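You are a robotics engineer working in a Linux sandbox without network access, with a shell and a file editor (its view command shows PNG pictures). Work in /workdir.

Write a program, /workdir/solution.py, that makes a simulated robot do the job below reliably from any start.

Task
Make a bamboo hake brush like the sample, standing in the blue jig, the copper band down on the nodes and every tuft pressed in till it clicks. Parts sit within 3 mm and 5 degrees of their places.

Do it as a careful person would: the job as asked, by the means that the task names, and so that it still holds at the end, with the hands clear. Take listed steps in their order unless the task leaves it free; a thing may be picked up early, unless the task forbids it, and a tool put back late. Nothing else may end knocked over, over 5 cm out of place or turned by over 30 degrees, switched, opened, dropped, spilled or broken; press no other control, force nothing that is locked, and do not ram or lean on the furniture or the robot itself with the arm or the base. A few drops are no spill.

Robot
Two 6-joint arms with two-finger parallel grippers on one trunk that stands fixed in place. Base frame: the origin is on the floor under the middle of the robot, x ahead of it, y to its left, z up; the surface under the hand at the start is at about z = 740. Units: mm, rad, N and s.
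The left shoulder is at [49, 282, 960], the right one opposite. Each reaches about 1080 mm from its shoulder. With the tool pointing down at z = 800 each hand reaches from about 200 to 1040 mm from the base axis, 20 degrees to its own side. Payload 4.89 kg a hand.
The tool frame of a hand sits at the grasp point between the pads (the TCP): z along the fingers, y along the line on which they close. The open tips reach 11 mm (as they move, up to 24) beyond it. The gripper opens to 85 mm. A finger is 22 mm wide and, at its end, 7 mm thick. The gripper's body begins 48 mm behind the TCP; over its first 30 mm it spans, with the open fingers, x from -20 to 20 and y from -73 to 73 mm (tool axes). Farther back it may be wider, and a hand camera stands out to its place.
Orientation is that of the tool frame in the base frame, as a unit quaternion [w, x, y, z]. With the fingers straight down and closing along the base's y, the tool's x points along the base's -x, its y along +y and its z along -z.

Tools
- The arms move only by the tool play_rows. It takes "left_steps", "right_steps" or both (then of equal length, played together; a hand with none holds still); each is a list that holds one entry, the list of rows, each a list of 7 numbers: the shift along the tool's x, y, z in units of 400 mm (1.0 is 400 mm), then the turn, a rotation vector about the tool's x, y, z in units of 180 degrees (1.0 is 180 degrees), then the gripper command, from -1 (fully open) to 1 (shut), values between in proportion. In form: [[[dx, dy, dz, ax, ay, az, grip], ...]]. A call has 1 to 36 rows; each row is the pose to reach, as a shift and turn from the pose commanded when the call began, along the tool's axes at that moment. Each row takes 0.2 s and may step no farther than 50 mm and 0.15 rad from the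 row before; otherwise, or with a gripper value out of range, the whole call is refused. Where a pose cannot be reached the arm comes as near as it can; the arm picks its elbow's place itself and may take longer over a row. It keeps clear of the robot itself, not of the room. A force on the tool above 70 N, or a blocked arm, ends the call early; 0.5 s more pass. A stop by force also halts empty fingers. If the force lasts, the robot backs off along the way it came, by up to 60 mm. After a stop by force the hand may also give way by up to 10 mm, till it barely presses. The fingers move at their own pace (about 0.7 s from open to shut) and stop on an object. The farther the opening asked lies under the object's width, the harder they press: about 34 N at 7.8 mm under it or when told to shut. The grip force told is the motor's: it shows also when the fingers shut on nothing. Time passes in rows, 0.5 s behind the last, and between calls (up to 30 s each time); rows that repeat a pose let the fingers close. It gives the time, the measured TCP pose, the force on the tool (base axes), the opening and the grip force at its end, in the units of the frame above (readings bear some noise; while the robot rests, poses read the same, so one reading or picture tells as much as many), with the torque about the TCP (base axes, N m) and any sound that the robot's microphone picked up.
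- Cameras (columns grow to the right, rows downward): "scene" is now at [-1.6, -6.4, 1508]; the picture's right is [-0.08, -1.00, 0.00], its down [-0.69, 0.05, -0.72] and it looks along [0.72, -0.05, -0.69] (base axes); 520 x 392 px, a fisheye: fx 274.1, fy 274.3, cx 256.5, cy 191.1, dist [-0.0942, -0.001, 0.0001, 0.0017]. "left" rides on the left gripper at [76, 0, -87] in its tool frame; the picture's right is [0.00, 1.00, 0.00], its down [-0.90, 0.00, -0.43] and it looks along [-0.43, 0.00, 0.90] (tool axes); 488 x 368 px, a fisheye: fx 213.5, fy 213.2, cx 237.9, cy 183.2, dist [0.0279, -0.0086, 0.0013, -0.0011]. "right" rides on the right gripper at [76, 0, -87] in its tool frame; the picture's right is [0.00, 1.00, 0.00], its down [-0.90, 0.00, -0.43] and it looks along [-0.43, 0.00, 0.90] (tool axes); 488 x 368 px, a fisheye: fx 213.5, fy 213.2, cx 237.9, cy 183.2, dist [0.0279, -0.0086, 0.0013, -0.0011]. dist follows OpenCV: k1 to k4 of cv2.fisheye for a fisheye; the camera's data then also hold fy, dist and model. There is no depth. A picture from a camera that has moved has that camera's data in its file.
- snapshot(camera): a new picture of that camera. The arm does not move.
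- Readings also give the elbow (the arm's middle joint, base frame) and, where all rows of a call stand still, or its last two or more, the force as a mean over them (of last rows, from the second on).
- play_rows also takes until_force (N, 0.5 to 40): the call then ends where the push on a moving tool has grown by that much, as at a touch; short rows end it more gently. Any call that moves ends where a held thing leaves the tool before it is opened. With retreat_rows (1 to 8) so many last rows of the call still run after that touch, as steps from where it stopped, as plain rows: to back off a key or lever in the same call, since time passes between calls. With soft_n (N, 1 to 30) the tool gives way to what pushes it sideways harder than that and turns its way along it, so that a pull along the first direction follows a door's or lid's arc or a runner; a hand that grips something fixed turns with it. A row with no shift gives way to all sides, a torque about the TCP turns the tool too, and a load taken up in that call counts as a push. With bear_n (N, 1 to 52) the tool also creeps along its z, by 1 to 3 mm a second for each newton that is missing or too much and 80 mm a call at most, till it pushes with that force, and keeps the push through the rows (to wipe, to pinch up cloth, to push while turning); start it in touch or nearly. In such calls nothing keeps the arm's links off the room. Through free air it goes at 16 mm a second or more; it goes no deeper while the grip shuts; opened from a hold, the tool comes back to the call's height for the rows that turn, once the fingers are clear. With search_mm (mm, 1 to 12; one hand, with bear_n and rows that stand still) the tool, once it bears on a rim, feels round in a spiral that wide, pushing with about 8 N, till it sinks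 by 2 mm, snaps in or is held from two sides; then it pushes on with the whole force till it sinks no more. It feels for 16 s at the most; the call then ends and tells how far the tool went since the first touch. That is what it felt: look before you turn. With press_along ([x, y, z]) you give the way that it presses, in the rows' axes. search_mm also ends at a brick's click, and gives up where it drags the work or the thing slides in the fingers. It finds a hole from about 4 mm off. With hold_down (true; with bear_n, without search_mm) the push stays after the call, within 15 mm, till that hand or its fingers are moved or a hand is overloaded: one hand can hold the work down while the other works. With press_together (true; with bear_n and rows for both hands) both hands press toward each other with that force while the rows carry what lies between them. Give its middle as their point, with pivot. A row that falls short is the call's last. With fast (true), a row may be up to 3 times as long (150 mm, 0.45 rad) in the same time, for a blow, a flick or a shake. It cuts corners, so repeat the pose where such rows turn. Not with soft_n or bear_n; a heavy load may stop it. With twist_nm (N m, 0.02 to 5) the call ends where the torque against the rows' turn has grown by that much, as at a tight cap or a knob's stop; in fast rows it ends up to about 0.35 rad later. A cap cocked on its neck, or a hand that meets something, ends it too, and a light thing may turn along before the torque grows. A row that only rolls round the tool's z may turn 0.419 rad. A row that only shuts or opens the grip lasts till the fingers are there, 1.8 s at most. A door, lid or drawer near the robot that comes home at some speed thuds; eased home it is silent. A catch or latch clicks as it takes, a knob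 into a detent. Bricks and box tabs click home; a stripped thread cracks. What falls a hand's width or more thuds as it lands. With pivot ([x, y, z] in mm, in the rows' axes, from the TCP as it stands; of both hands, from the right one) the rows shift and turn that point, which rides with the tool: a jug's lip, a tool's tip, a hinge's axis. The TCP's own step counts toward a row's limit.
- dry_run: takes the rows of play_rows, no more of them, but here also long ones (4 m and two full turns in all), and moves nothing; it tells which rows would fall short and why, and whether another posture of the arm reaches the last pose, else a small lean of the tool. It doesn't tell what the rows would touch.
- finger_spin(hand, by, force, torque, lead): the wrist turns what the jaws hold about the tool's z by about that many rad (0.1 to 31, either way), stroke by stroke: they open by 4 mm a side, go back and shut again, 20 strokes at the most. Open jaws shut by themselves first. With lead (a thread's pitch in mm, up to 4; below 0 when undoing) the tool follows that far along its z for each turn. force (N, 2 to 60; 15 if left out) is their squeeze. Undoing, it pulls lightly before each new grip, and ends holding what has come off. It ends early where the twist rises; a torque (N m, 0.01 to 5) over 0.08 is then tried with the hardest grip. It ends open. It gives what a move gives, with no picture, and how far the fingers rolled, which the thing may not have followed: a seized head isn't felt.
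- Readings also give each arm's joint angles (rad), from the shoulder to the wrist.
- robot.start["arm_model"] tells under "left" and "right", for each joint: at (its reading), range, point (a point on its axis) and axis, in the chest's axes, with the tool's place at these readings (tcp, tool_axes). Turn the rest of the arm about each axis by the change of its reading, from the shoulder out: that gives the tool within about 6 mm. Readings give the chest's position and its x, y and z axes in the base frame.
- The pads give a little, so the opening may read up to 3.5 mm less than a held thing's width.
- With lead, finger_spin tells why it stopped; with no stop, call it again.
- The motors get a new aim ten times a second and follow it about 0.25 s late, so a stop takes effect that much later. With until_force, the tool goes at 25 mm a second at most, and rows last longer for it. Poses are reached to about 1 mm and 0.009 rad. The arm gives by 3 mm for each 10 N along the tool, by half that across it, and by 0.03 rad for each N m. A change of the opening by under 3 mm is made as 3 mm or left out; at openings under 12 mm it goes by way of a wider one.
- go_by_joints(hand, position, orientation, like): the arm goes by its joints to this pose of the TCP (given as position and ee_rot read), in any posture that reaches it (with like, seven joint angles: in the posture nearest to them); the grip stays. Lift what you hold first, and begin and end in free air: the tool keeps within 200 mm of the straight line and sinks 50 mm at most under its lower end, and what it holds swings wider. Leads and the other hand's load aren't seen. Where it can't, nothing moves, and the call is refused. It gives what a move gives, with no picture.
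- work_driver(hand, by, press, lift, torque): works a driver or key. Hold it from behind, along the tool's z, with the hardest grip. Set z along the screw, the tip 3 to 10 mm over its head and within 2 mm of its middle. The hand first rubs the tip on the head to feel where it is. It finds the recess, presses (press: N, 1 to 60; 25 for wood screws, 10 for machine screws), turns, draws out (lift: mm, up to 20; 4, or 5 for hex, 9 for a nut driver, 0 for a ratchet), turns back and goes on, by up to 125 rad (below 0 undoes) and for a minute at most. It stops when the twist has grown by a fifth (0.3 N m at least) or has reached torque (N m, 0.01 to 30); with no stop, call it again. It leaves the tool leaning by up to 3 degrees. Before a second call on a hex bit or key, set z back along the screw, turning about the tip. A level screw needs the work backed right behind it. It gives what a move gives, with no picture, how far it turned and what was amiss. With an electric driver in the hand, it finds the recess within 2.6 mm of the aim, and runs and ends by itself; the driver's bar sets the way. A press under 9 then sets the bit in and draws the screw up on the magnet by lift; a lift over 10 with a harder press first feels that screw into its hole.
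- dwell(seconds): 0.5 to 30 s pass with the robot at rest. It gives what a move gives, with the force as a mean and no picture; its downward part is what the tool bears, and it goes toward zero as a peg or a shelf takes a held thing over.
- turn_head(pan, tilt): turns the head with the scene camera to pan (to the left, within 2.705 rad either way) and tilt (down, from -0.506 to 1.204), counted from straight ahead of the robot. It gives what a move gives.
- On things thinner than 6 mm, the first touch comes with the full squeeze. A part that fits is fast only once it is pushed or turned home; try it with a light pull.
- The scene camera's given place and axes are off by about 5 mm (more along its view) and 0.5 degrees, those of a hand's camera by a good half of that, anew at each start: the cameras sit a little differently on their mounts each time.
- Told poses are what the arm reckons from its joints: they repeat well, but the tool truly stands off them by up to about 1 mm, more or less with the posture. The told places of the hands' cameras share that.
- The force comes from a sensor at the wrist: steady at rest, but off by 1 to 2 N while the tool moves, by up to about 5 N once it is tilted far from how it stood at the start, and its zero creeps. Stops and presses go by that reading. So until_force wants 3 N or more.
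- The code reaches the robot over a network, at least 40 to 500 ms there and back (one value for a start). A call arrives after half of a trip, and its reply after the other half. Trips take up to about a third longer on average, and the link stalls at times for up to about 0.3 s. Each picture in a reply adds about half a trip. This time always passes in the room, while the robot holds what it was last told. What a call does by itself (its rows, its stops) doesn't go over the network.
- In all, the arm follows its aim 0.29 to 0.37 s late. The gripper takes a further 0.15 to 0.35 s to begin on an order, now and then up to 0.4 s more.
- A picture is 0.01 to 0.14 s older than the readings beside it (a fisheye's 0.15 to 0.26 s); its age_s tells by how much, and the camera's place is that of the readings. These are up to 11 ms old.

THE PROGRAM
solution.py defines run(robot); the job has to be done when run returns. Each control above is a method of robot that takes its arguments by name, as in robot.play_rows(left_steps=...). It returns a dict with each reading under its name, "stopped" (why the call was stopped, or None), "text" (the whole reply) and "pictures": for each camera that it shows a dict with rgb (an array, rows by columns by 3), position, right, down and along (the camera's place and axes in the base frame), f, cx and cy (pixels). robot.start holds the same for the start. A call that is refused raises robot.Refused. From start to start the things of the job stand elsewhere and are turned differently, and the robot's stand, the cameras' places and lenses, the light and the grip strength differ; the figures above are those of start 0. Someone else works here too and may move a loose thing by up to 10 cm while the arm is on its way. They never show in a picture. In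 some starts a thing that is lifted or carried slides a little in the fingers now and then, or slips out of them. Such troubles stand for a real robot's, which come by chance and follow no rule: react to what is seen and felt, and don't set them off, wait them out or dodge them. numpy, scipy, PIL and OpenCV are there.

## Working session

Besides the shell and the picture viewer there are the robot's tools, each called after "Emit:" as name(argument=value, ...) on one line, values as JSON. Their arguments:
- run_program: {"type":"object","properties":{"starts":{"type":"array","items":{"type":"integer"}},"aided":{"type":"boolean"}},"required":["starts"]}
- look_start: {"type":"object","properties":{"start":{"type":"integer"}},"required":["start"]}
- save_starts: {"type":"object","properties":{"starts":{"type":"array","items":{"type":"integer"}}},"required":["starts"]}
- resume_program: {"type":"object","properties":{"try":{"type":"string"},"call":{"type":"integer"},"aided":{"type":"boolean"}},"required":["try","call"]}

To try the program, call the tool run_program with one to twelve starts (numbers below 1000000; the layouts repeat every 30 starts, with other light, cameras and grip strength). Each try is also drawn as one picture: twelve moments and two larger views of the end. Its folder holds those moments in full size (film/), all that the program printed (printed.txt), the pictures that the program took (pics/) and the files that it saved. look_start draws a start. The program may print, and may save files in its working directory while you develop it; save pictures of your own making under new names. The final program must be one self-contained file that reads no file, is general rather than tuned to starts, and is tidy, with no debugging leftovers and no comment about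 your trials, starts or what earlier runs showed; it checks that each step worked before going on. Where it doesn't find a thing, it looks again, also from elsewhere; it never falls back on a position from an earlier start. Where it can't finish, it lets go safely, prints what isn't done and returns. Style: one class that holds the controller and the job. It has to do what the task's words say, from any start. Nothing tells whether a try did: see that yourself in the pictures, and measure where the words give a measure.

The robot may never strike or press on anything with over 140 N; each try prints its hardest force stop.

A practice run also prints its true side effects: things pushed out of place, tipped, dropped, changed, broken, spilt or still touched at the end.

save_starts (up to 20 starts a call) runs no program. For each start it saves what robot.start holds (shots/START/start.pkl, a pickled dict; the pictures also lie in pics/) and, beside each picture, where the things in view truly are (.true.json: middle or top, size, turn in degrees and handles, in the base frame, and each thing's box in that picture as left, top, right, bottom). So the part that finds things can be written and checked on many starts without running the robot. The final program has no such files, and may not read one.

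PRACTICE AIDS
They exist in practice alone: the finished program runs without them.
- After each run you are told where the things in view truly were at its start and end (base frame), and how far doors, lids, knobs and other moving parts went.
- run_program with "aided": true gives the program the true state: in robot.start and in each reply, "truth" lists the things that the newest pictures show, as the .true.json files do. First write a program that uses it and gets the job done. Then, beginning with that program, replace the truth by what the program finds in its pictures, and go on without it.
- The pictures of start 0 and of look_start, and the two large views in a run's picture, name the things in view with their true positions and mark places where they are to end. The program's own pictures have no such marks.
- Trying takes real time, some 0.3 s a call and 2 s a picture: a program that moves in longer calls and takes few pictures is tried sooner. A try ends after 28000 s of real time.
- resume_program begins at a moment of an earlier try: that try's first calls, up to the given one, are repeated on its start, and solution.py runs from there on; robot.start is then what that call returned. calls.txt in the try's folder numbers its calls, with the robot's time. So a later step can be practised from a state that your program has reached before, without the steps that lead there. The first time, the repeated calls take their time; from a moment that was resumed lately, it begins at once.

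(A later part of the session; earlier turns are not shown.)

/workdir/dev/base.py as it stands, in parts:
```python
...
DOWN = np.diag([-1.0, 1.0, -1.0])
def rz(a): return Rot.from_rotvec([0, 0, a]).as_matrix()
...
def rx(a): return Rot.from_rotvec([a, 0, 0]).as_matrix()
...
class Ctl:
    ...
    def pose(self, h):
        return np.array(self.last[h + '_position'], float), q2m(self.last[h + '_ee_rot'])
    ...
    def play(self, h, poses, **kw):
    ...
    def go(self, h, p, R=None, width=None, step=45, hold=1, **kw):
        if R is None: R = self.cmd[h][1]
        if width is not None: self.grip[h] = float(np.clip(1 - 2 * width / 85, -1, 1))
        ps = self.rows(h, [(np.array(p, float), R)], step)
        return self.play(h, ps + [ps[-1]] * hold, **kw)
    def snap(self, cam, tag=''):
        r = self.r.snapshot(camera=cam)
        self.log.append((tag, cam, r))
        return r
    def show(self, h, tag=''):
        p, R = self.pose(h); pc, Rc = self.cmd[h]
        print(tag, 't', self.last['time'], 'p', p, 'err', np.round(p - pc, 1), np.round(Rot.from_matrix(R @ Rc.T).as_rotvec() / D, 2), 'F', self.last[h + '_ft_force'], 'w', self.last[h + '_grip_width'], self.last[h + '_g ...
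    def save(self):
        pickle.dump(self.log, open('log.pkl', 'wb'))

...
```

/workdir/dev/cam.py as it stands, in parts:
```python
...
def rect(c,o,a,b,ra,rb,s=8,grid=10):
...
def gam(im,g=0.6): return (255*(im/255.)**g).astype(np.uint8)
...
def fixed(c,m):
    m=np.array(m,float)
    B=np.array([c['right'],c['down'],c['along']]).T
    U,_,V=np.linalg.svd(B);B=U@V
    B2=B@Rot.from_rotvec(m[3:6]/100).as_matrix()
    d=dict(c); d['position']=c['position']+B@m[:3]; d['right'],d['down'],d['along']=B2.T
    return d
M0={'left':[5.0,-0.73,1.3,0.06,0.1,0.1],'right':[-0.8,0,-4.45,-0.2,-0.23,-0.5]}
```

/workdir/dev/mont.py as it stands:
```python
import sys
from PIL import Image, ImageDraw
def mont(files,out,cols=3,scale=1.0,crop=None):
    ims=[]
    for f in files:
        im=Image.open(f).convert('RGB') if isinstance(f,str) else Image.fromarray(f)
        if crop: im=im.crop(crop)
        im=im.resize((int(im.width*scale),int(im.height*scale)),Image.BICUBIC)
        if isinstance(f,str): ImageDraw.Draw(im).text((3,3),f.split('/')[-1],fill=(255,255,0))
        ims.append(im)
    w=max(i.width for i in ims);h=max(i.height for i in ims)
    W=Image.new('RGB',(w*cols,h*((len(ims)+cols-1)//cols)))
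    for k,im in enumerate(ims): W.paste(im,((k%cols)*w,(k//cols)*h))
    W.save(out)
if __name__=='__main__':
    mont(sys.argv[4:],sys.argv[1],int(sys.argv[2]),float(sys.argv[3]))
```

```bash
cd /workdir; head -75 runs/007_start0/printed.txt | cut -c1-330; python3 dev/mont.py v/a.png 4 1 $(ls runs/007_start0/pics/*right.png | tail -n 11)
```

```text
at band t 148.1 p [ 715.3 -192.1  775.4] err [ 0.4 -0.4 -0.1] [-0.04  0.11 -0.04] F [0.4, 0.0, 0.0] w 45.2 0.0 stop  T [-0.03, 0.05, 0.0] []
grip t 150.4 p [ 715.3 -192.1  775.4] err [ 0.4 -0.4 -0.1] [ 0.11  0.04 -0.04] F [0.2, -0.1, 0.1] w 22.8 33.3 stop  T [0.0, 0.01, 0.0] []
up t 152.2 p [ 714.2 -192.1  949.8] err [ 0.2 -0.1 -0.2] [-0.04  0.11 -0.04] F [0.9, 0.2, -1.1] w 22.8 34.4 stop  T [-0.02, 0.12, -0.01] []
over t 158.0 p [651.  -14.7 916.6] err [ 0.1 -0.   0.1] [-0.16 -0.   -0.16] F [0.6, -0.2, -0.5] w 22.8 33.8 stop  T [0.01, 0.06, 0.0] []
in t 161.5 p [650.9 -14.8 893. ] err [ 0.  -0.2 -0.5] [-0.16 -0.   -0.16] F [0.2, 0.3, -0.5] w 22.8 33.9 stop  T [-0.05, 0.03, 0.0] []
in t 165.6 p [650.8 -14.7 864.5] err [-0.1 -0.   0. ] [-0.16 -0.   -0.16] F [0.0, 0.0, 1.0] w 22.8 34.0 stop stopped in row 17  T [-0.01, 0.0, -0.01] ["stopped in row 17 (right hand): the force on the tool changed by as much as was asked; the commanded pose now lies on the row's line, as far along as the tool got"]
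open t 167.9 p [650.7 -14.7 864.6] err [-0.1 -0.   0.1] [-0.16 -0.   -0.16] F [0.1, -0.3, 0.3] w 40.0 0.0 stop  T [0.04, 0.0, -0.01] []
up t 169.4 p [651.1 -14.5 980.1] err [0.2 0.2 0.1] [-0.16 -0.   -0.16] F [0.6, 0.2, -0.2] w 40.0 0.0 stop  T [-0.04, 0.07, -0.03] []
   TRUE bamboo pipe [650.0, 18.0, 827.0] -90.0 0 [767.0, 887.0]
   TRUE bamboo pipe [650.0, 1.0, 827.0] -90.0 0 [767.0, 887.0]
   TRUE bamboo pipe [650.0, -15.0, 827.0] -90.0 0 [767.0, 887.0]
   TRUE bamboo pipe [650.0, -31.0, 827.0] -90.0 1 [767.0, 887.0]
   TRUE bamboo pipe [650.0, -47.0, 827.0] -89.0 1 [767.0, 887.0]
   TRUE copper band [650.0, -14.0, 846.0] 90.0 1 [838.0, 853.0]
at tuft t 173.2 p [527.3 -35.8 784.8] err [-0.6  0.9  0.3] [-0.16 -0.   -0.16] F [0.1, -0.3, 0.3] w 32.0 0.1 stop  T [0.04, 0.0, 0.01] []
grip t 175.8 p [527.3 -35.8 784.9] err [-0.6  0.9  0.4] [-0.16 -0.   -0.16] F [0.4, 0.5, 0.4] w 13.6 33.6 stop  T [-0.07, 0.04, 0.02] []
up t 177.7 p [526.7 -35.9 980. ] err [-0.3  1.1  0. ] [-0.08  0.08 -0.16] F [0.6, -0.2, -0.9] w 13.6 33.6 stop  T [0.03, 0.08, -0.01] []
over t 181.1 p [651.1  19.  925.8] err [0.2 0.4 0.3] [-0.16 -0.   -0.16] F [-0.4, -0.2, 0.0] w 13.6 33.3 stop  T [0.01, -0.07, -0.01] []
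push 0 t 182.6 p [651.1  19.1 922.9] err [0.2 0.5 0.4] [-0.16 -0.   -0.16] F [-0.2, 0.0, -0.4] w 13.6 34.0 stop  T [0.0, -0.03, 0.0] []
push 1 t 183.9 p [651.1  19.  921.7] err [0.2 0.4 0.2] [-0.16 -0.   -0.16] F [0.2, -0.2, 0.0] w 13.6 34.1 stop  T [0.03, 0.03, -0.01] []
push 2 t 185.3 p [651.   18.9 920.5] err [0.1 0.3 0. ] [-0.16 -0.   -0.16] F [0.4, -0.3, 0.3] w 13.6 33.8 stop  T [0.05, 0.05, 0.01] []
push 3 t 186.6 p [651.2  18.8 919.7] err [0.4 0.2 0.2] [-0.16 -0.   -0.16] F [-0.1, -0.4, 0.2] w 13.6 33.8 stop  T [0.05, -0.02, 0.0] []
push 4 t 188.0 p [651.1  18.8 918.8] err [0.2 0.2 0.3] [-0.16 -0.   -0.16] F [-0.1, -0.1, 0.3] w 13.6 34.2 stop  T [0.01, -0.02, -0.01] []
push 5 t 189.3 p [651.1  18.8 917.5] err [0.2 0.2 0. ] [-0.16 -0.   -0.16] F [-0.2, -0.2, -0.2] w 13.6 33.5 stop  T [0.03, -0.04, 0.01] []
push 6 t 190.6 p [651.1  18.6 916.4] err [ 0.2  0.  -0.1] [-0.16 -0.   -0.16] F [-0.2, -0.2, 0.0] w 13.6 34.2 stop  T [0.03, -0.03, 0.0] []
push 7 t 192.0 p [651.   18.7 915.7] err [0.1 0.1 0.2] [-0.16 -0.   -0.16] F [0.3, 0.0, -0.1] w 13.6 33.8 stop  T [-0.01, 0.04, 0.0] []
push 8 t 193.3 p [651.1  18.7 915.2] err [0.2 0.1 0.7] [-0.16 -0.   -0.16] F [0.1, -0.2, 1.0] w 13.6 33.9 stop  T [0.02, 0.02, -0.01] []
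push 9 t 194.7 p [650.9  18.6 915.2] err [0.  0.  1.7] [-0.16 -0.   -0.16] F [0.1, 0.0, 2.3] w 13.6 33.5 stop  T [-0.01, 0.02, -0.01] []
push 10 t 196.0 p [651.   18.7 915. ] err [0.1 0.1 2.5] [ 0.    0.   -0.16] F [-0.1, -0.1, 4.2] w 13.6 34.1 stop  T [0.0, -0.03, 0.0] []
push 11 t 197.3 p [651.2  18.8 914.9] err [0.4 0.2 3.4] [ 0.   -0.16 -0.16] F [0.3, -0.3, 6.3] w 13.6 33.3 stop  T [0.03, 0.04, -0.01] []
push 12 t 198.7 p [651.6  19.1 914.3] err [0.8 0.5 3.8] [ 0.   -0.16 -0.16] F [0.3, -0.7, 8.0] w 13.6 34.0 stop  T [0.07, 0.04, -0.01] []
push 13 t 200.0 p [651.5  18.9 914.2] err [0.6 0.3 4.7] [ 0.   -0.16 -0.16] F [0.5, 0.0, 10.0] w 13.6 33.3 stop  T [-0.02, 0.07, -0.01] []
push 14 t 201.4 p [651.5  18.9 914.2] err [0.6 0.3 5.7] [ 0.   -0.16 -0.16] F [0.1, -0.3, 9.9] w 13.6 33.9 stop  T [0.03, 0.02, -0.01] []
push 15 t 202.7 p [651.6  19.2 913.3] err [0.8 0.6 5.8] [-0.16 -0.   -0.16] F [-0.7, -0.2, 12.7] w 13.6 34.6 stop  T [-0.1, 0.09, -0.01] ['heard: snap']
back t 204.0 p [651.   18.8 913.6] err [0.1 0.2 0.1] [-0.16 -0.   -0.16] F [0.1, 0.6, 0.8] w 13.6 33.8 stop  T [-0.06, -0.01, -0.02] []
open t 206.4 p [651.   18.8 913.6] err [0.1 0.2 0.1] [-0.16 -0.   -0.16] F [0.2, 0.3, -0.1] w 30.4 0.0 stop  T [-0.04, 0.01, -0.01] []
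up t 207.7 p [650.9  18.8 980.2] err [0.  0.2 0.2] [-0.16 -0.   -0.16] F [0.0, -0.2, -0.3] w 30.4 0.1 stop  T [0.04, -0.02, -0.02] []
   TRUE goat hair tuft [570.0, -348.0, 773.0] 123.0 0 [749.0, 798.0]
   TRUE goat hair tuft [651.0, 18.0, 903.0] -169.0 0 [878.0, 927.0]
   TRUE goat hair tuft [523.0, -74.0, 773.0] -157.0 0 [749.0, 798.0]
   TRUE goat hair tuft [606.0, -410.0, 756.0] -10.0 88 [746.0, 765.0]
   TRUE goat hair tuft [587.0, -419.0, 773.0] 93.0 0 [749.0, 798.0]
at tuft t 211.7 p [523.7 -73.1 798.5] err [-0.1  0.6  0. ] [-0.16 -0.   -0.16] F [0.6, -0.3, 0.1] w 30.4 0.2 stop  T [0.03, 0.08, 0.0] []
grip t 214.3 p [523.7 -73.1 798.6] err [-0.1  0.6  0.1] [-0.16 -0.   -0.16] F [0.5, -0.2, 0.5] w 13.2 34.2 stop  T [0.02, 0.06, 0.0] []
up t 216.2 p [523.  -72.9 980.5] err [0.  1.1 0.5] [-0.16 -0.   -0.16] F [-0.2, -0.2, -0.8] w 13.2 33.9 stop  T [0.04, -0.03, -0.02] []
over t 219.4 p [650.5   2.  939.8] err [-0.4  0.   0.3] [ 0.    0.   -0.16] F [0.3, 0.5, 0.0] w 13.2 34.0 stop  T [-0.07, 0.04, -0.01] []
push 0 t 220.9 p [650.8   2.1 936.8] err [-0.1  0.1  0.3] [-0.16 -0.   -0.16] F [0.3, -0.2, -0.4] w 13.2 33.8 stop  T [0.03, 0.05, 0.01] []
push 2 t 222.2 p [650.5   2.1 934.8] err [-0.4  0.1  0.3] [-0.16 -0.   -0.16] F [0.0, 0.0, -0.4] w 13.2 32.9 stop  T [-0.01, 0.0, 0.0] []
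push 4 t 223.6 p [650.8   2.1 932.6] err [-0.1  0.1  0.1] [-0.16 -0.   -0.16] F [0.6, 0.1, -0.1] w 13.2 34.3 stop  T [-0.01, 0.08, 0.0] []
push 6 t 224.9 p [650.8   2.2 930.8] err [-0.1  0.2  0.3] [-0.16 -0.   -0.16] F [-0.2, -0.4, -0.3] w 13.2 33.8 stop  T [0.05, -0.04, -0.01] []
push 8 t 226.3 p [650.8   2.1 928.8] err [-0.1  0.1  0.3] [-0.16 -0.   -0.16] F [0.3, 0.1, 0.3] w 13.2 34.2 stop  T [-0.02, 0.04, 0.0] []
push 10 t 227.6 p [651.2   2.3 928.5] err [0.4 0.3 2. ] [ 0.   -0.16 -0.16] F [-0.1, -0.4, 4.1] w 13.2 34.1 stop  T [0.03, -0.04, -0.01] []
push 12 t 228.9 p [651.6   2.5 928.2] err [0.8 0.5 3.7] [ 0.   -0.16 -0.16] F [0.2, -0.1, 7.7] w 13.2 33.5 stop  T [-0.01, 0.02, -0.01] []
push 14 t 230.3 p [652.1   2.1 928. ] err [1.2 0.1 5.5] [ 0.   -0.32 -0.16] F [0.4, 0.2, 11.2] w 13.2 34.3 stop  T [-0.07, 0.06, -0.02] []
back t 231.6 p [651.3   2.2 928.6] err [0.4 0.2 1.1] [ 0.   -0.16 -0.16] F [0.1, -0.4, 3.1] w 13.2 34.2 stop  T [0.04, 0.02, -0.02] []
open t 234.0 p [651.4   2.2 927.5] err [0.5 0.2 0. ] [ 0.   -0.16 -0.16] F [0.3, 0.2, -0.2] w 30.0 0.0 stop  T [-0.03, 0.02, -0.01] []
up t 235.3 p [651.1   2.  980.3] err [0.2 0.  0.3] [ 0.   -0.16 -0.16] F [0.0, 0.3, -1.2] w 30.0 0.1 stop  T [-0.06, -0.01, -0.02] []
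   TRUE goat hair tuft [570.0, -348.0, 773.0] 123.0 0 [749.0, 798.0]
   TRUE goat hair tuft [651.0, 18.0, 903.0] -169.0 0 [878.0, 927.0]
   TRUE goat hair tuft [650.0, 1.0, 904.0] -158.0 0 [879.0, 928.0]
   TRUE goat hair tuft [606.0, -410.0, 756.0] -10.0 88 [746.0, 765.0]
   TRUE goat hair tuft [587.0, -419.0, 773.0] 93.0 0 [749.0, 798.0]
at tuft t 241.0 p [ 569.5 -346.9  785.2] err [-1.4  0.8  0.7] [-0.11 -0.   -0.23] F [0.1, 0.1, -0.2] w 32.8 0.1 stop  T [-0.02, 0.0, 0.0] []
grip t 243.3 p [ 569.2 -347.6  785. ] err [-1.6  0.   0.5] [-0.11 -0.   -0.23] F [-0.3, 0.3, 0.3] w 13.2 33.4 stop  T [-0.05, -0.05, -0.01] []
up t 245.2 p [ 568.5 -347.5  980.3] err [-1.5  0.5  0.3] [-0.11 -0.   -0.23] F [0.3, 0.2, -0.3] w 13.2 33.9 stop  T [-0.04, 0.02, -0.02] []
over t 250.3 p [650.7 -14.5 925.7] err [-0.1  0.2  0.2] [ 0.08  0.08 -0.16] F [0.4, -0.4, 0.0] w 13.2 33.9 stop  T [0.05, 0.05, -0.01] []
push 0 t 251.7 p [650.7 -14.6 922.4] err [-0.1  0.1 -0.1] [ 0.08  0.08 -0.16] F [0.3, -0.2, 0.0] w 13.2 34.2 stop  T [0.03, 0.03, -0.01] []
push 2 t 253.1 p [650.7 -14.5 920.3] err [-0.1  0.2 -0.2] [ 0.08  0.08 -0.16] F [0.2, -0.5, 0.1] w 13.2 33.8 stop  T [0.06, 0.02, -0.01] []
push 4 t 254.5 p [650.7 -14.6 918.6] err [-0.1  0.1  0.1] [ 0.08  0.08 -0.16] F [0.4, 0.0, -0.1] w 13.2 33.7 stop  T [0.0, 0.04, -0.01] []
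push 6 t 255.8 p [650.7 -14.5 916.5] err [-0.1  0.2  0. ] [ 0.08  0.08 -0.16] F [0.0, -0.1, 0.0] w 13.2 33.9 stop  T [0.0, 0.0, 0.0] []
push 8 t 257.1 p [650.6 -14.4 915.1] err [-0.2  0.2  0.6] [ 0.08  0.08 -0.16] F [0.4, -0.1, 2.0] w 13.2 33.5 stop  T [0.01, 0.06, 0.0] []
push 10 t 258.5 p [650.8 -14.2 914.9] err [-0.1  0.5  2.4] [ 0.16  0.   -0.16] F [0.2, 0.0, 4.6] w 13.2 33.5 stop  T [-0.02, 0.04, 0.0] []
push 12 t 259.8 p [651.1 -14.  914.7] err [0.2 0.7 4.2] [ 0.16  0.   -0.16] F [0.1, -0.2, 7.6] w 13.2 34.3 stop  T [-0.01, 0.02, 0.0] []
push 14 t 261.2 p [651.  -14.4 914.5] err [0.1 0.2 6. ] [ 0.16 -0.16 -0.16] F [0.4, 0.3, 12.0] w 13.2 33.7 stop  T [-0.08, 0.06, 0.0] []
back t 262.5 p [651.2 -14.3 915. ] err [0.4 0.3 1.5] [ 0.08  0.08 -0.16] F [0.0, -0.5, 3.0] w 13.2 33.4 stop  T [0.06, 0.0, -0.01] []
```

View /workdir/v/a.png

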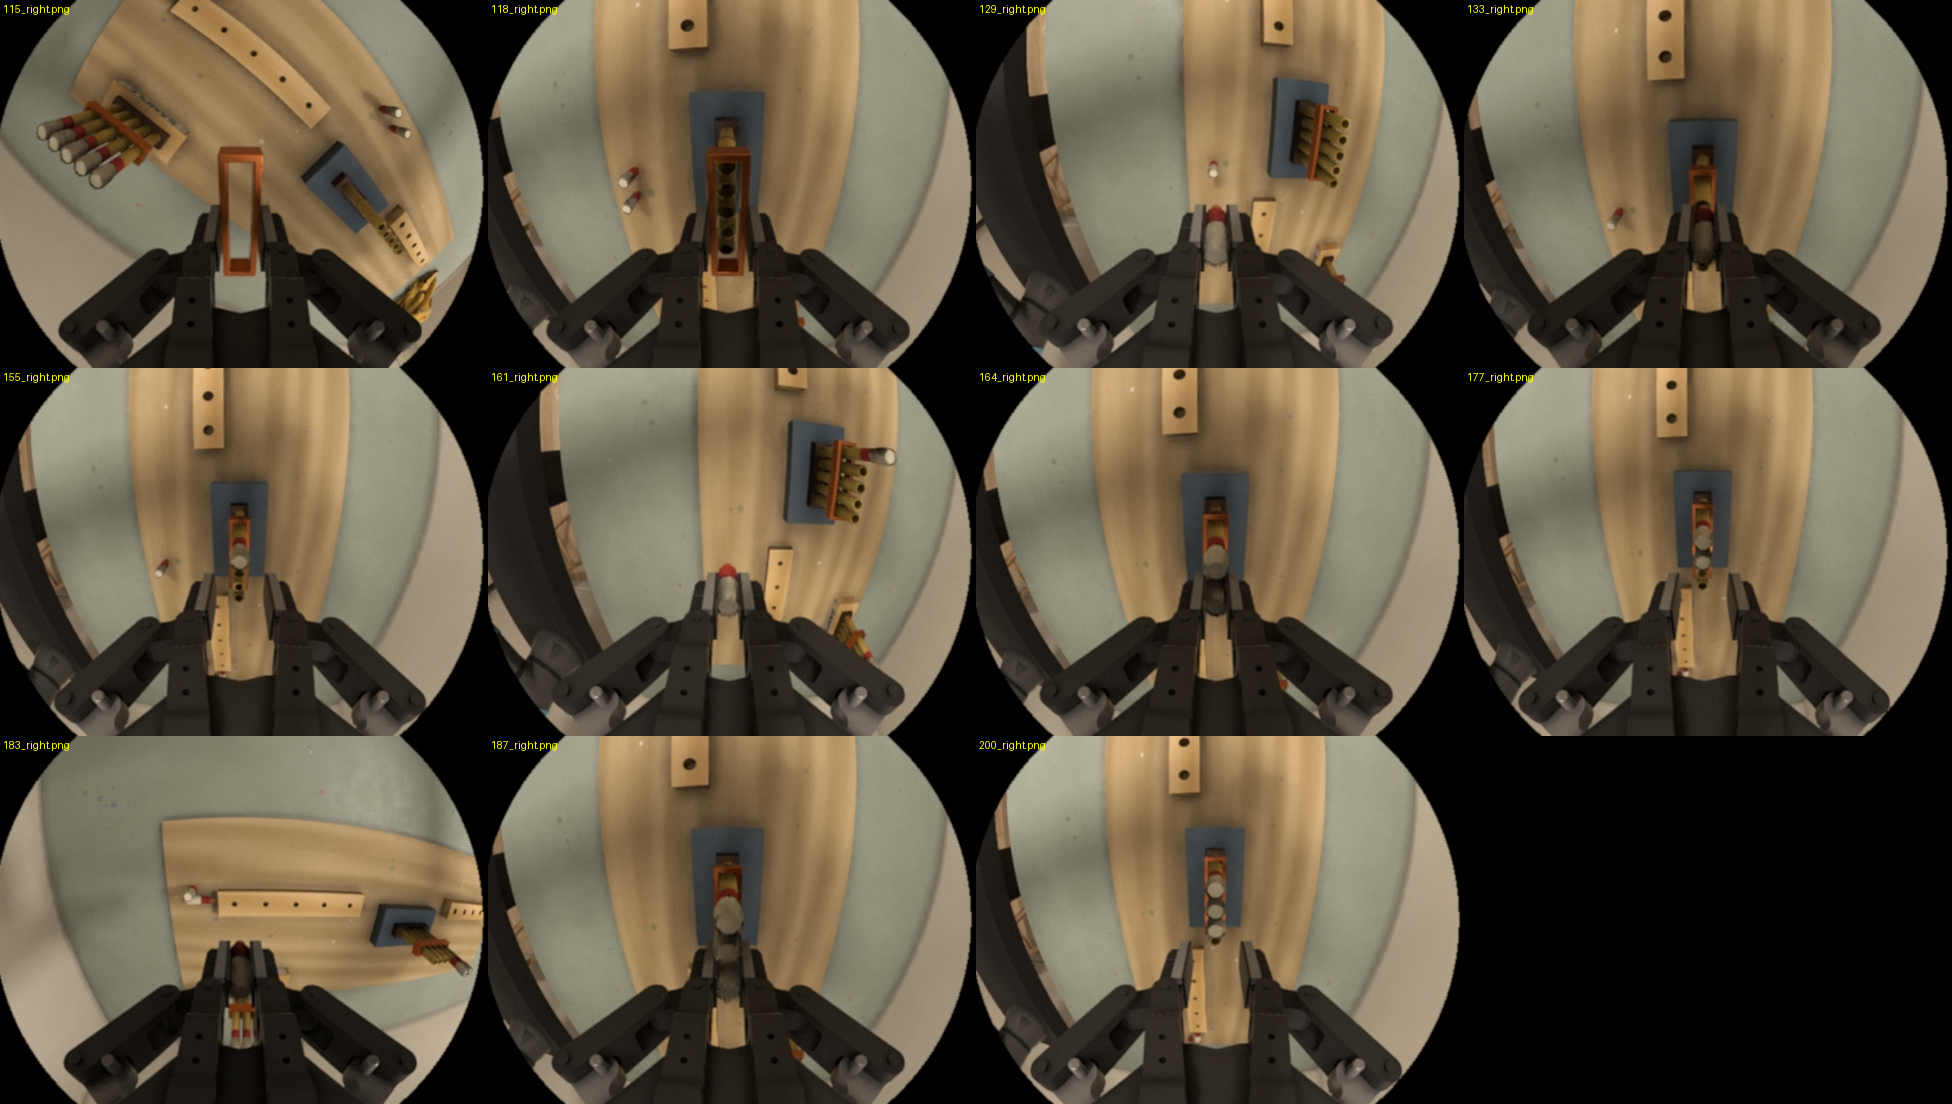

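```bash
cd /workdir; cat > dev/e5.py <<'E'
def run(robot):
    c = Ctl(robot)
    t0 = time.time()
    c.go('left', [700, 150, 1000], DOWN, width=30, hold=3)
    R = rx(60 * D) @ rz(90 * D) @ DOWN
    c.go('right', [650, -300, 1100], rz(90 * D) @ DOWN)
    c.go('right', [700, -20, 1130], R, hold=3); c.show('right')
    for yaw in (0, 90, -90):
        c.go('left', [700, 150, 1000], rz(yaw * D) @ DOWN, hold=2); c.show('left'); c.snap('right', 'g%d' % yaw)
    for w in (14, 45, 85):
        c.go('left', [700, 150, 1000], rz(-90 * D) @ DOWN, width=w, hold=4); c.show('left'); c.snap('right', 'w%d' % w)
    print(c.last['truth'][:2])
    print('real', time.time() - t0)
    c.save()
E
cat dev/base.py dev/e5.py > solution.py
```

```text
(no output)
```

Emit:
run_program(starts=[0], aided=true)

```text
start 0: the program ran to its end; ended at 27 s after 16 calls; force stops 0; side effects: none; picture: runs/008_start0/film.png
truly, at the start (base frame, mm): walnut butt bar middle [794.0, -99.0, 763.0], turned -153.0 degrees; bamboo pipe middle [610.0, 325.0, 813.0], turned -90.0 degrees; bamboo pipe middle [610.0, 277.0, 813.0], turned -90.0 degrees; bamboo pipe middle [610.0, 229.0, 813.0], turned -90.0 degrees; bamboo pipe middle [610.0, 181.0, 813.0], turned -90.0 degrees; bamboo pipe middle [610.0, 133.0, 813.0], turned -90.0 degrees; copper band middle [714.0, -192.0, 756.0], turned -139.0 degrees; goat hair tuft middle [570.0, -348.0, 773.0], turned 123.0 degrees; goat hair tuft middle [527.0, -37.0, 773.0], turned -169.0 degrees; goat hair tuft middle [523.0, -74.0, 773.0], turned -157.0 degrees; goat hair tuft middle [606.0, -410.0, 756.0], turned -10.0 degrees; goat hair tuft middle [587.0, -419.0, 773.0], turned 93.0 degrees; bamboo sample brush middle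 [770.0, -320.0, 835.0], turned -90.0 degrees; iron brush jig middle [650.0, -15.0, 762.0], turned -90.0 degrees; brush parts board middle [650.0, -15.0, 758.0], turned -90.0 degrees; yellow painting smock middle [689.0, 582.0, 772.0], its own corners (two of the hem, then the upper outer ends) [[684.0, 661.0, 741.0], [694.0, 589.0, 741.0], [591.0, 533.0, 741.0], [766.0, 637.0, 741.0]], the middle of its top edge [667.0, 499.0, 745.0], 20% lying open
truly, at the end (base frame, mm): walnut butt bar middle [794.0, -99.0, 763.0], turned -153.0 degrees; bamboo pipe middle [610.0, 325.0, 813.0], turned -90.0 degrees; bamboo pipe middle [610.0, 277.0, 813.0], turned -90.0 degrees; bamboo pipe middle [610.0, 229.0, 813.0], turned -90.0 degrees; bamboo pipe middle [610.0, 181.0, 813.0], turned -90.0 degrees; bamboo pipe middle [610.0, 133.0, 813.0], turned -90.0 degrees; copper band middle [714.0, -192.0, 756.0], turned -139.0 degrees; goat hair tuft middle [570.0, -348.0, 773.0], turned 123.0 degrees; goat hair tuft middle [527.0, -37.0, 773.0], turned -169.0 degrees; goat hair tuft middle [523.0, -74.0, 773.0], turned -157.0 degrees; goat hair tuft middle [606.0, -410.0, 756.0], turned -10.0 degrees; goat hair tuft middle [587.0, -419.0, 773.0], turned 93.0 degrees; iron brush jig middle [650.0, -15.0, 762.0], turned -90.0 degrees; brush parts board middle [650.0, -15.0, 758.0], turned -90.0 degrees; bamboo sample brush middle [770.0, -320.0, 835.0], turned -90.0 degrees
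 t 8.2 p [ 700.6  -20.  1130.3] err [0.6 0.  0.3] [-0.02  0.03  0.11] F [4.6, -3.3, -2.2] w 85.2 0.0 stop  T [0.54, 0.28, 0.53] []
 t 9.6 p [ 700.2  150.1 1000. ] err [0.2 0.1 0. ] [0.11 0.11 0.  ] F [-0.2, 0.1, 0.0] w 29.6 0.1 stop  T [-0.01, -0.01, 0.0] []
 t 13.2 p [ 700.2  150.  1000. ] err [0.2 0.  0. ] [-0.16  0.16  0.08] F [0.0, 0.5, -0.3] w 30.0 0.0 stop  T [-0.06, 0.01, 0.0] []
 t 19.8 p [ 700.2  149.9 1000.2] err [ 0.2 -0.1  0.2] [ 0.16 -0.    0.  ] F [0.4, 0.1, -0.4] w 30.0 0.1 stop  T [0.0, 0.07, 0.0] []
 t 22.1 p [ 700.2  149.9 1000.2] err [ 0.2 -0.1  0.2] [ 0.16  0.   -0.  ] F [0.2, -0.1, -0.4] w 14.0 0.1 stop  T [0.01, 0.04, 0.0] []
 t 24.3 p [ 700.2  149.9 1000.2] err [ 0.2 -0.1  0.2] [ 0.16  0.   -0.  ] F [0.2, -0.2, -0.4] w 44.8 0.1 stop  T [0.03, 0.04, 0.01] []
 t 26.8 p [ 700.2  149.9 1000.2] err [ 0.2 -0.1  0.2] [ 0.16  0.   -0.  ] F [0.2, -0.2, -0.4] w 84.8 0.1 stop  T [0.02, 0.03, -0.01] []
[{'name': 'walnut butt bar', 'centre': [794.0, -99.0, 763.0], 'size': [92.0, 24.0, 28.0], 'yaw': -153.0, 'tilt': 0, 'foot_top_z': [749.0, 777.0]}, {'name': 'bamboo pipe', 'centre': [610.0, 325.0, 813.0], 'size': [16.0, 16.0, 120.0], 'yaw': -90.0, 'tilt': 0, 'foot_top_z': [753.0, 873.0]}]
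real 46.1820330619812
```

```bash
cd /workdir; cat runs/008_start0/printed.txt | cut -c1-300; cat > dev/m2.py <<'E'
import sys,pickle; sys.path.insert(0,'dev')
from cam import *; from mont import mont
L=pickle.load(open('runs/008_start0/log.pkl','rb'))
ims=[gam(rect(fixed(r['pictures']['right'],M0['right']),[700,150,1110],[1,0,0],[0,0,-1],130,150,s=2.5,grid=20),0.45) for t,c,r in L]
mont(ims,'v/a.png',3)
E
python3 dev/m2.py
```

```text
 t 8.2 p [ 700.6  -20.  1130.3] err [0.6 0.  0.3] [-0.02  0.03  0.11] F [4.6, -3.3, -2.2] w 85.2 0.0 stop  T [0.54, 0.28, 0.53] []
 t 9.6 p [ 700.2  150.1 1000. ] err [0.2 0.1 0. ] [0.11 0.11 0.  ] F [-0.2, 0.1, 0.0] w 29.6 0.1 stop  T [-0.01, -0.01, 0.0] []
 t 13.2 p [ 700.2  150.  1000. ] err [0.2 0.  0. ] [-0.16  0.16  0.08] F [0.0, 0.5, -0.3] w 30.0 0.0 stop  T [-0.06, 0.01, 0.0] []
 t 19.8 p [ 700.2  149.9 1000.2] err [ 0.2 -0.1  0.2] [ 0.16 -0.    0.  ] F [0.4, 0.1, -0.4] w 30.0 0.1 stop  T [0.0, 0.07, 0.0] []
 t 22.1 p [ 700.2  149.9 1000.2] err [ 0.2 -0.1  0.2] [ 0.16  0.   -0.  ] F [0.2, -0.1, -0.4] w 14.0 0.1 stop  T [0.01, 0.04, 0.0] []
 t 24.3 p [ 700.2  149.9 1000.2] err [ 0.2 -0.1  0.2] [ 0.16  0.   -0.  ] F [0.2, -0.2, -0.4] w 44.8 0.1 stop  T [0.03, 0.04, 0.01] []
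 t 26.8 p [ 700.2  149.9 1000.2] err [ 0.2 -0.1  0.2] [ 0.16  0.   -0.  ] F [0.2, -0.2, -0.4] w 84.8 0.1 stop  T [0.02, 0.03, -0.01] []
[{'name': 'walnut butt bar', 'centre': [794.0, -99.0, 763.0], 'size': [92.0, 24.0, 28.0], 'yaw': -153.0, 'tilt': 0, 'foot_top_z': [749.0, 777.0]}, {'name': 'bamboo pipe', 'centre': [610.0, 325.0, 813.0], 'size': [16.0, 16.0, 120.0], 'yaw': -90.0, 'tilt': 0, 'foot_top_z': [753.0, 873.0]}]
real 46.1820330619812
```

View /workdir/v/a.png

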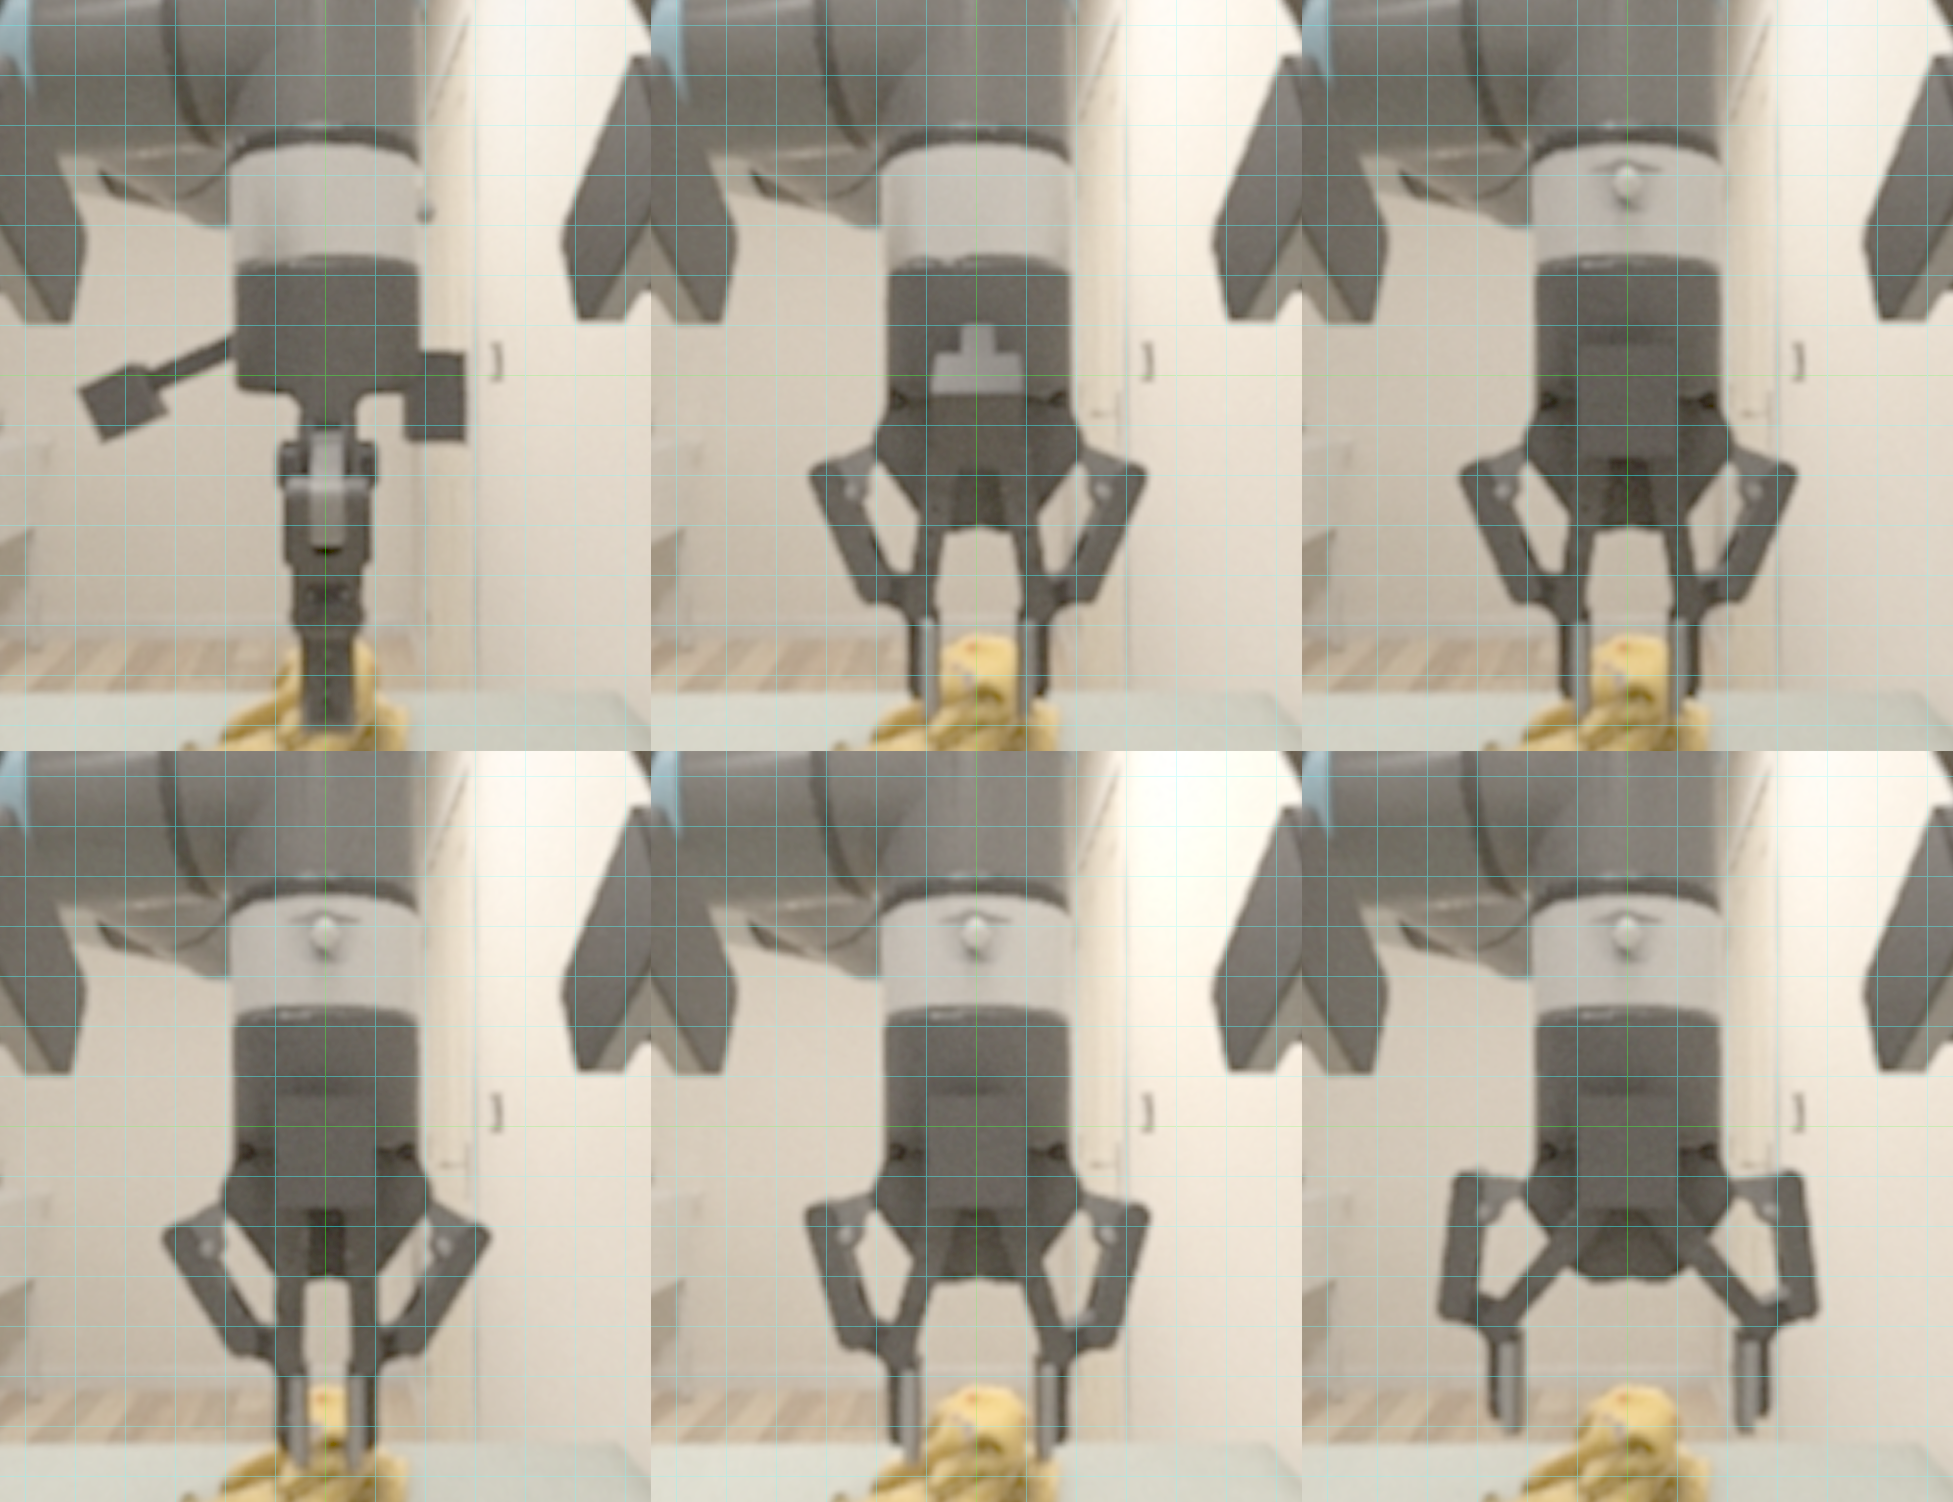

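```bash
cd /workdir; sed -n 74,83p runs/006_start0/calls.txt; cat > dev/e6.py <<'E'
def tt(c, name):
    for t in c.last['truth']:
        if any(n in t['name'] for n in name.split()): print('      TRUE', t['name'], t['centre'], t['yaw'], t['tilt'], t['foot_top_z'])
def run(robot):
    c = Ctl(robot)
    t0 = time.time()
    h = 'left'
    c.cmd[h] = (c.cmd[h][0], DOWN); c.cmd['right'] = (c.cmd['right'][0], DOWN)
    J = np.array([649.9, -15.0, 775])
    R = rz(90 * D) @ DOWN
    hy = J[1] + 33.2
    c.go(h, [650, hy, 960], R, width=30); c.snap(h)
    zg = 887 - 30 + 24.5
    c.go(h, [J[0], hy, zg], R, hold=2); c.show(h, 'at pipe')
    c.go(h, c.cmd[h][0], width=0, hold=5)
    c.go(h, [J[0], hy, zg + 28], step=10); tt(c, 'pipe')
    for dx, dy in [(0, .6), (0, 1.0), (0, 1.5), (0, 2.2), (.6, 0), (1.0, 0), (1.5, 0), (2.2, 0)]:
        c.go(h, [J[0] + dx, hy + dy, zg + 27], hold=1)
        c.go(h, [J[0] + dx, hy + dy, zg + 10], step=1, until_force=4); c.show(h, 'pipe %s %s: depth %.1f' % (dx, dy, zg + 24 - c.pose(h)[0][2]))
        c.go(h, [J[0] + dx, hy + dy, zg + 27], hold=1)
    for dx, dy in [(0, 2.5)]:
        c.go(h, [J[0] + dx, hy + dy, zg + 25], hold=1)
        c.play(h, [c.cmd[h]] * 2, bear_n=6, search_mm=4); c.show(h, 'search'); tt(c, 'pipe')
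    c.go(h, c.cmd[h][0], width=30, hold=4); c.show(h, 'open')
    c.go(h, [J[0], hy, 960]); tt(c, 'pipe bar'); print('real', time.time() - t0)
    c.go(h, [650, 350, 1000], DOWN)
    h = 'right'
    o = np.array([0.85, 0.35, 0])
    J = np.array([650, -15.0, 775]) + o
    R = rz(41 * D) @ DOWN
    c.go(h, [600, -250, 1020], DOWN); c.go(h, [714, -192, 1020], R, width=45); c.snap(h)
    zg = 749 + 2 + 24.5
    c.go(h, o + [714, -192, zg], R, hold=2); c.show(h, 'at band')
    c.go(h, c.cmd[h][0], width=0, hold=5)
    c.go(h, [714, -192, 950])
    R = rz(-90 * D) @ DOWN
    c.go(h, [J[0], J[1], 950], R)
    zt = zg + 887 - 749
    for dx, dy in [(0, .8), (0, 1.5), (0, 2.2), (0, 3), (.6, 0), (1.0, 0), (1.5, 0), (2.2, 0)]:
        c.go(h, [J[0] + dx, J[1] + dy, zt + 3], hold=1)
        c.go(h, [J[0] + dx, J[1] + dy, zt - 12], step=1, until_force=4); c.show(h, 'band %s %s: depth %.1f' % (dx, dy, zt - c.pose(h)[0][2]))
        c.go(h, [J[0] + dx, J[1] + dy, zt + 3], hold=1)
    tt(c, 'pipe band')
    c.go(h, [J[0] + 2, J[1] + 1, zt + 1], hold=1)
    c.play(h, [c.cmd[h]] * 2, bear_n=6, search_mm=4); c.show(h, 'search'); tt(c, 'pipe band')
    c.go(h, c.cmd[h][0], width=40, hold=4); c.show(h, 'open')
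    c.go(h, [J[0], J[1], 980]); tt(c, 'band pipe'); print('real', time.time() - t0)
    t = [527, -37]; depth = 24
    c.go(h, [*t, 980], R, width=32)
    zg = 798 - depth + 24.5
    c.go(h, o + [*t, zg], R, hold=2); c.show(h, 'at tuft')
    c.go(h, c.cmd[h][0], width=0, hold=5)
    c.go(h, [*t, 980])
    zt = zg + 887 - 749
    c.go(h, [J[0], J[1], 980], R)
    for dx, dy in [(0, .6), (0, 1.0), (0, 1.5), (0, 2.2), (0, -1), (0, -1.5), (0, -2.2), (1.0, 0), (1.5, 0), (2.2, 0), (-1.5, 0)]:
        c.go(h, [J[0] + dx, J[1] + dy, zt + 3], hold=1)
        c.go(h, [J[0] + dx, J[1] + dy, zt - 6], step=1, until_force=4); c.show(h, 'tuft %s %s: depth %.1f' % (dx, dy, zt - c.pose(h)[0][2]))
        c.go(h, [J[0] + dx, J[1] + dy, zt + 3], hold=1)
    c.go(h, [J[0], J[1] + 3, zt + 1], hold=1)
    c.play(h, [c.cmd[h]] * 2, bear_n=18, search_mm=4); c.show(h, 'search'); tt(c, 'tuft')
    c.go(h, c.cmd[h][0], width=30, hold=4); c.show(h, 'open')
    c.go(h, [J[0], J[1], 980]); tt(c, 'tuft'); print('real', time.time() - t0)
    c.save()
E
cat dev/base.py dev/e6.py > solution.py
```

```text
74 127.3 s play_rows
75 129.0 s play_rows
76 129.1 s snapshot
77 132.1 s play_rows
78 134.5 s play_rows
79 135.8 s play_rows
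80 135.9 s snapshot
81 139.7 s play_rows
82 139.8 s snapshot
83 142.1 s play_rows
```

Emit:
resume_program(try="runs/006_start0", call=83, aided=true)

```text
start 0: the program ran to its end; ended at 398 s after 111 calls; force stops 0; side effects: none; picture: runs/009_start0/film.png
truly, at the start (base frame, mm): walnut butt bar middle [794.0, -99.0, 763.0], turned -153.0 degrees; bamboo pipe middle [610.0, 325.0, 813.0], turned -90.0 degrees; bamboo pipe middle [610.0, 277.0, 813.0], turned -90.0 degrees; bamboo pipe middle [610.0, 229.0, 813.0], turned -90.0 degrees; bamboo pipe middle [610.0, 181.0, 813.0], turned -90.0 degrees; bamboo pipe middle [610.0, 133.0, 813.0], turned -90.0 degrees; copper band middle [714.0, -192.0, 756.0], turned -139.0 degrees; goat hair tuft middle [570.0, -348.0, 773.0], turned 123.0 degrees; goat hair tuft middle [527.0, -37.0, 773.0], turned -169.0 degrees; goat hair tuft middle [523.0, -74.0, 773.0], turned -157.0 degrees; goat hair tuft middle [606.0, -410.0, 756.0], turned -10.0 degrees; goat hair tuft middle [587.0, -419.0, 773.0], turned 93.0 degrees; bamboo sample brush middle [770.0, -320.0, 835.0], turned -90.0 degrees; iron brush jig middle [650.0, -15.0, 762.0], turned -90.0 degrees; brush parts board middle [650.0, -15.0, 758.0], turned -90.0 degrees; yellow painting smock middle [689.0, 582.0, 772.0], its own corners (two of the hem, then the upper outer ends) [[684.0, 661.0, 741.0], [694.0, 589.0, 741.0], [591.0, 533.0, 741.0], [766.0, 637.0, 741.0]], the middle of its top edge [667.0, 499.0, 745.0], 20% lying open
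truly, at the end (base frame, mm): walnut butt bar middle [650.0, -15.0, 777.0], turned -90.0 degrees; bamboo pipe middle [650.0, 18.0, 827.0], turned -74.0 degrees; bamboo pipe middle [650.0, 2.0, 827.0], turned -74.0 degrees; bamboo pipe middle [650.0, -15.0, 827.0], turned -74.0 degrees; bamboo pipe middle [650.0, -32.0, 827.0], turned -74.0 degrees; bamboo pipe middle [650.0, -48.0, 827.0], turned -74.0 degrees; copper band middle [650.0, -15.0, 846.0], turned 90.0 degrees; goat hair tuft middle [648.0, -20.0, 906.0], turned -176.0 degrees; goat hair tuft middle [523.0, -74.0, 773.0], turned -157.0 degrees; goat hair tuft middle [606.0, -410.0, 756.0], turned -10.0 degrees; goat hair tuft middle [587.0, -419.0, 773.0], turned 93.0 degrees; iron brush jig middle [650.0, -15.0, 762.0], turned -90.0 degrees; brush parts board middle [650.0, -15.0, 758.0], turned -90.0 degrees; yellow painting smock middle [689.0, 582.0, 772.0], its own corners (two of the hem, then the upper outer ends) [[684.0, 661.0, 741.0], [694.0, 589.0, 741.0], [591.0, 533.0, 741.0], [766.0, 637.0, 741.0]], the middle of its top edge [667.0, 499.0, 745.0], 20% lying open; bamboo sample brush middle [770.0, -320.0, 835.0], turned -90.0 degrees
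16.6 934. ] err [0.5 0.2 0. ] [ 0.  0. -0.] F [0.2, 0.3, 1.0] w 14.0 34.0 stop stopped in row 10  T [-0.06, 0.02, -0.02] ["stopped in row 10 (right hand): the force on the tool changed by as much as was asked; the commanded pose now lies on the row's line, as far along as the tool got"]
tuft 1.0 0: depth 2.5 t 359.0 p [652.4 -14.6 934. ] err [0.5 0.1 0. ] [ 0.  0. -0.] F [0.0, -0.3, 0.7] w 14.0 33.5 stop stopped in row 9 ( T [0.02, -0.01, -0.02] ["stopped in row 9 (right hand): the force on the tool changed by as much as was asked; the commanded pose now lies on the row's line, as far along as the tool got"]
tuft 1.5 0: depth 2.4 t 363.8 p [652.8 -14.2 934.1] err [0.4 0.5 0. ] [ 0.  0. -0.] F [-0.4, -0.1, 1.5] w 14.0 33.8 stop stopped in row 9 ( T [0.0, -0.07, -0.01] ["stopped in row 9 (right hand): the force on the tool changed by as much as was asked; the commanded pose now lies on the row's line, as far along as the tool got"]
tuft 2.2 0: depth 2.5 t 368.7 p [654.  -14.1 934. ] err [0.9 0.6 0. ] [ 0.  0. -0.] F [0.3, -0.2, 1.5] w 14.0 33.7 stop stopped in row 10  T [0.03, 0.02, -0.01] ["stopped in row 10 (right hand): the force on the tool changed by as much as was asked; the commanded pose now lies on the row's line, as far along as the tool got"]
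tuft -1.5 0: depth 6.1 t 373.7 p [650.6 -14.  930.4] err [ 1.2  0.7 -0.1] [ 0.  0. -0.] F [0.1, 0.5, -0.1] w 14.0 32.7 stop  T [-0.06, 0.01, -0.01] []
search t 393.6 p [653.  -10.6 933.4] err [0. 0. 0.] [ 0.41 -0.41 -0.65] F [0.5, 0.1, 8.3] w 14.0 33.6 stop  T [0.05, 0.05, -0.01] ['the right tool went since the first touch: [0.3, -0.1, -0.1]']
      TRUE goat hair tuft [570.0, -348.0, 773.0] 123.0 0 [749.0, 798.0]
      TRUE goat hair tuft [653.0, -11.0, 911.0] -169.0 1 [886.0, 935.0]
      TRUE goat hair tuft [523.0, -74.0, 773.0] -157.0 0 [749.0, 798.0]
      TRUE goat hair tuft [606.0, -410.0, 756.0] -10.0 88 [746.0, 765.0]
      TRUE goat hair tuft [587.0, -419.0, 773.0] 93.0 0 [749.0, 798.0]
open t 396.7 p [652.9 -10.6 933.9] err [-0.1  0.   0.5] [ 0.41 -0.41 -0.65] F [0.4, -0.2, -0.1] w 30.4 0.1 stop  T [0.03, 0.06, -0.01] []
      TRUE goat hair tuft [570.0, -348.0, 773.0] 123.0 0 [749.0, 798.0]
      TRUE goat hair tuft [648.0, -20.0, 906.0] -176.0 16 [879.0, 932.0]
      TRUE goat hair tuft [523.0, -74.0, 773.0] -157.0 0 [749.0, 798.0]
      TRUE goat hair tuft [606.0, -410.0, 756.0] -10.0 88 [746.0, 765.0]
      TRUE goat hair tuft [587.0, -419.0, 773.0] 93.0 0 [749.0, 798.0]
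real 688.8535060882568
```

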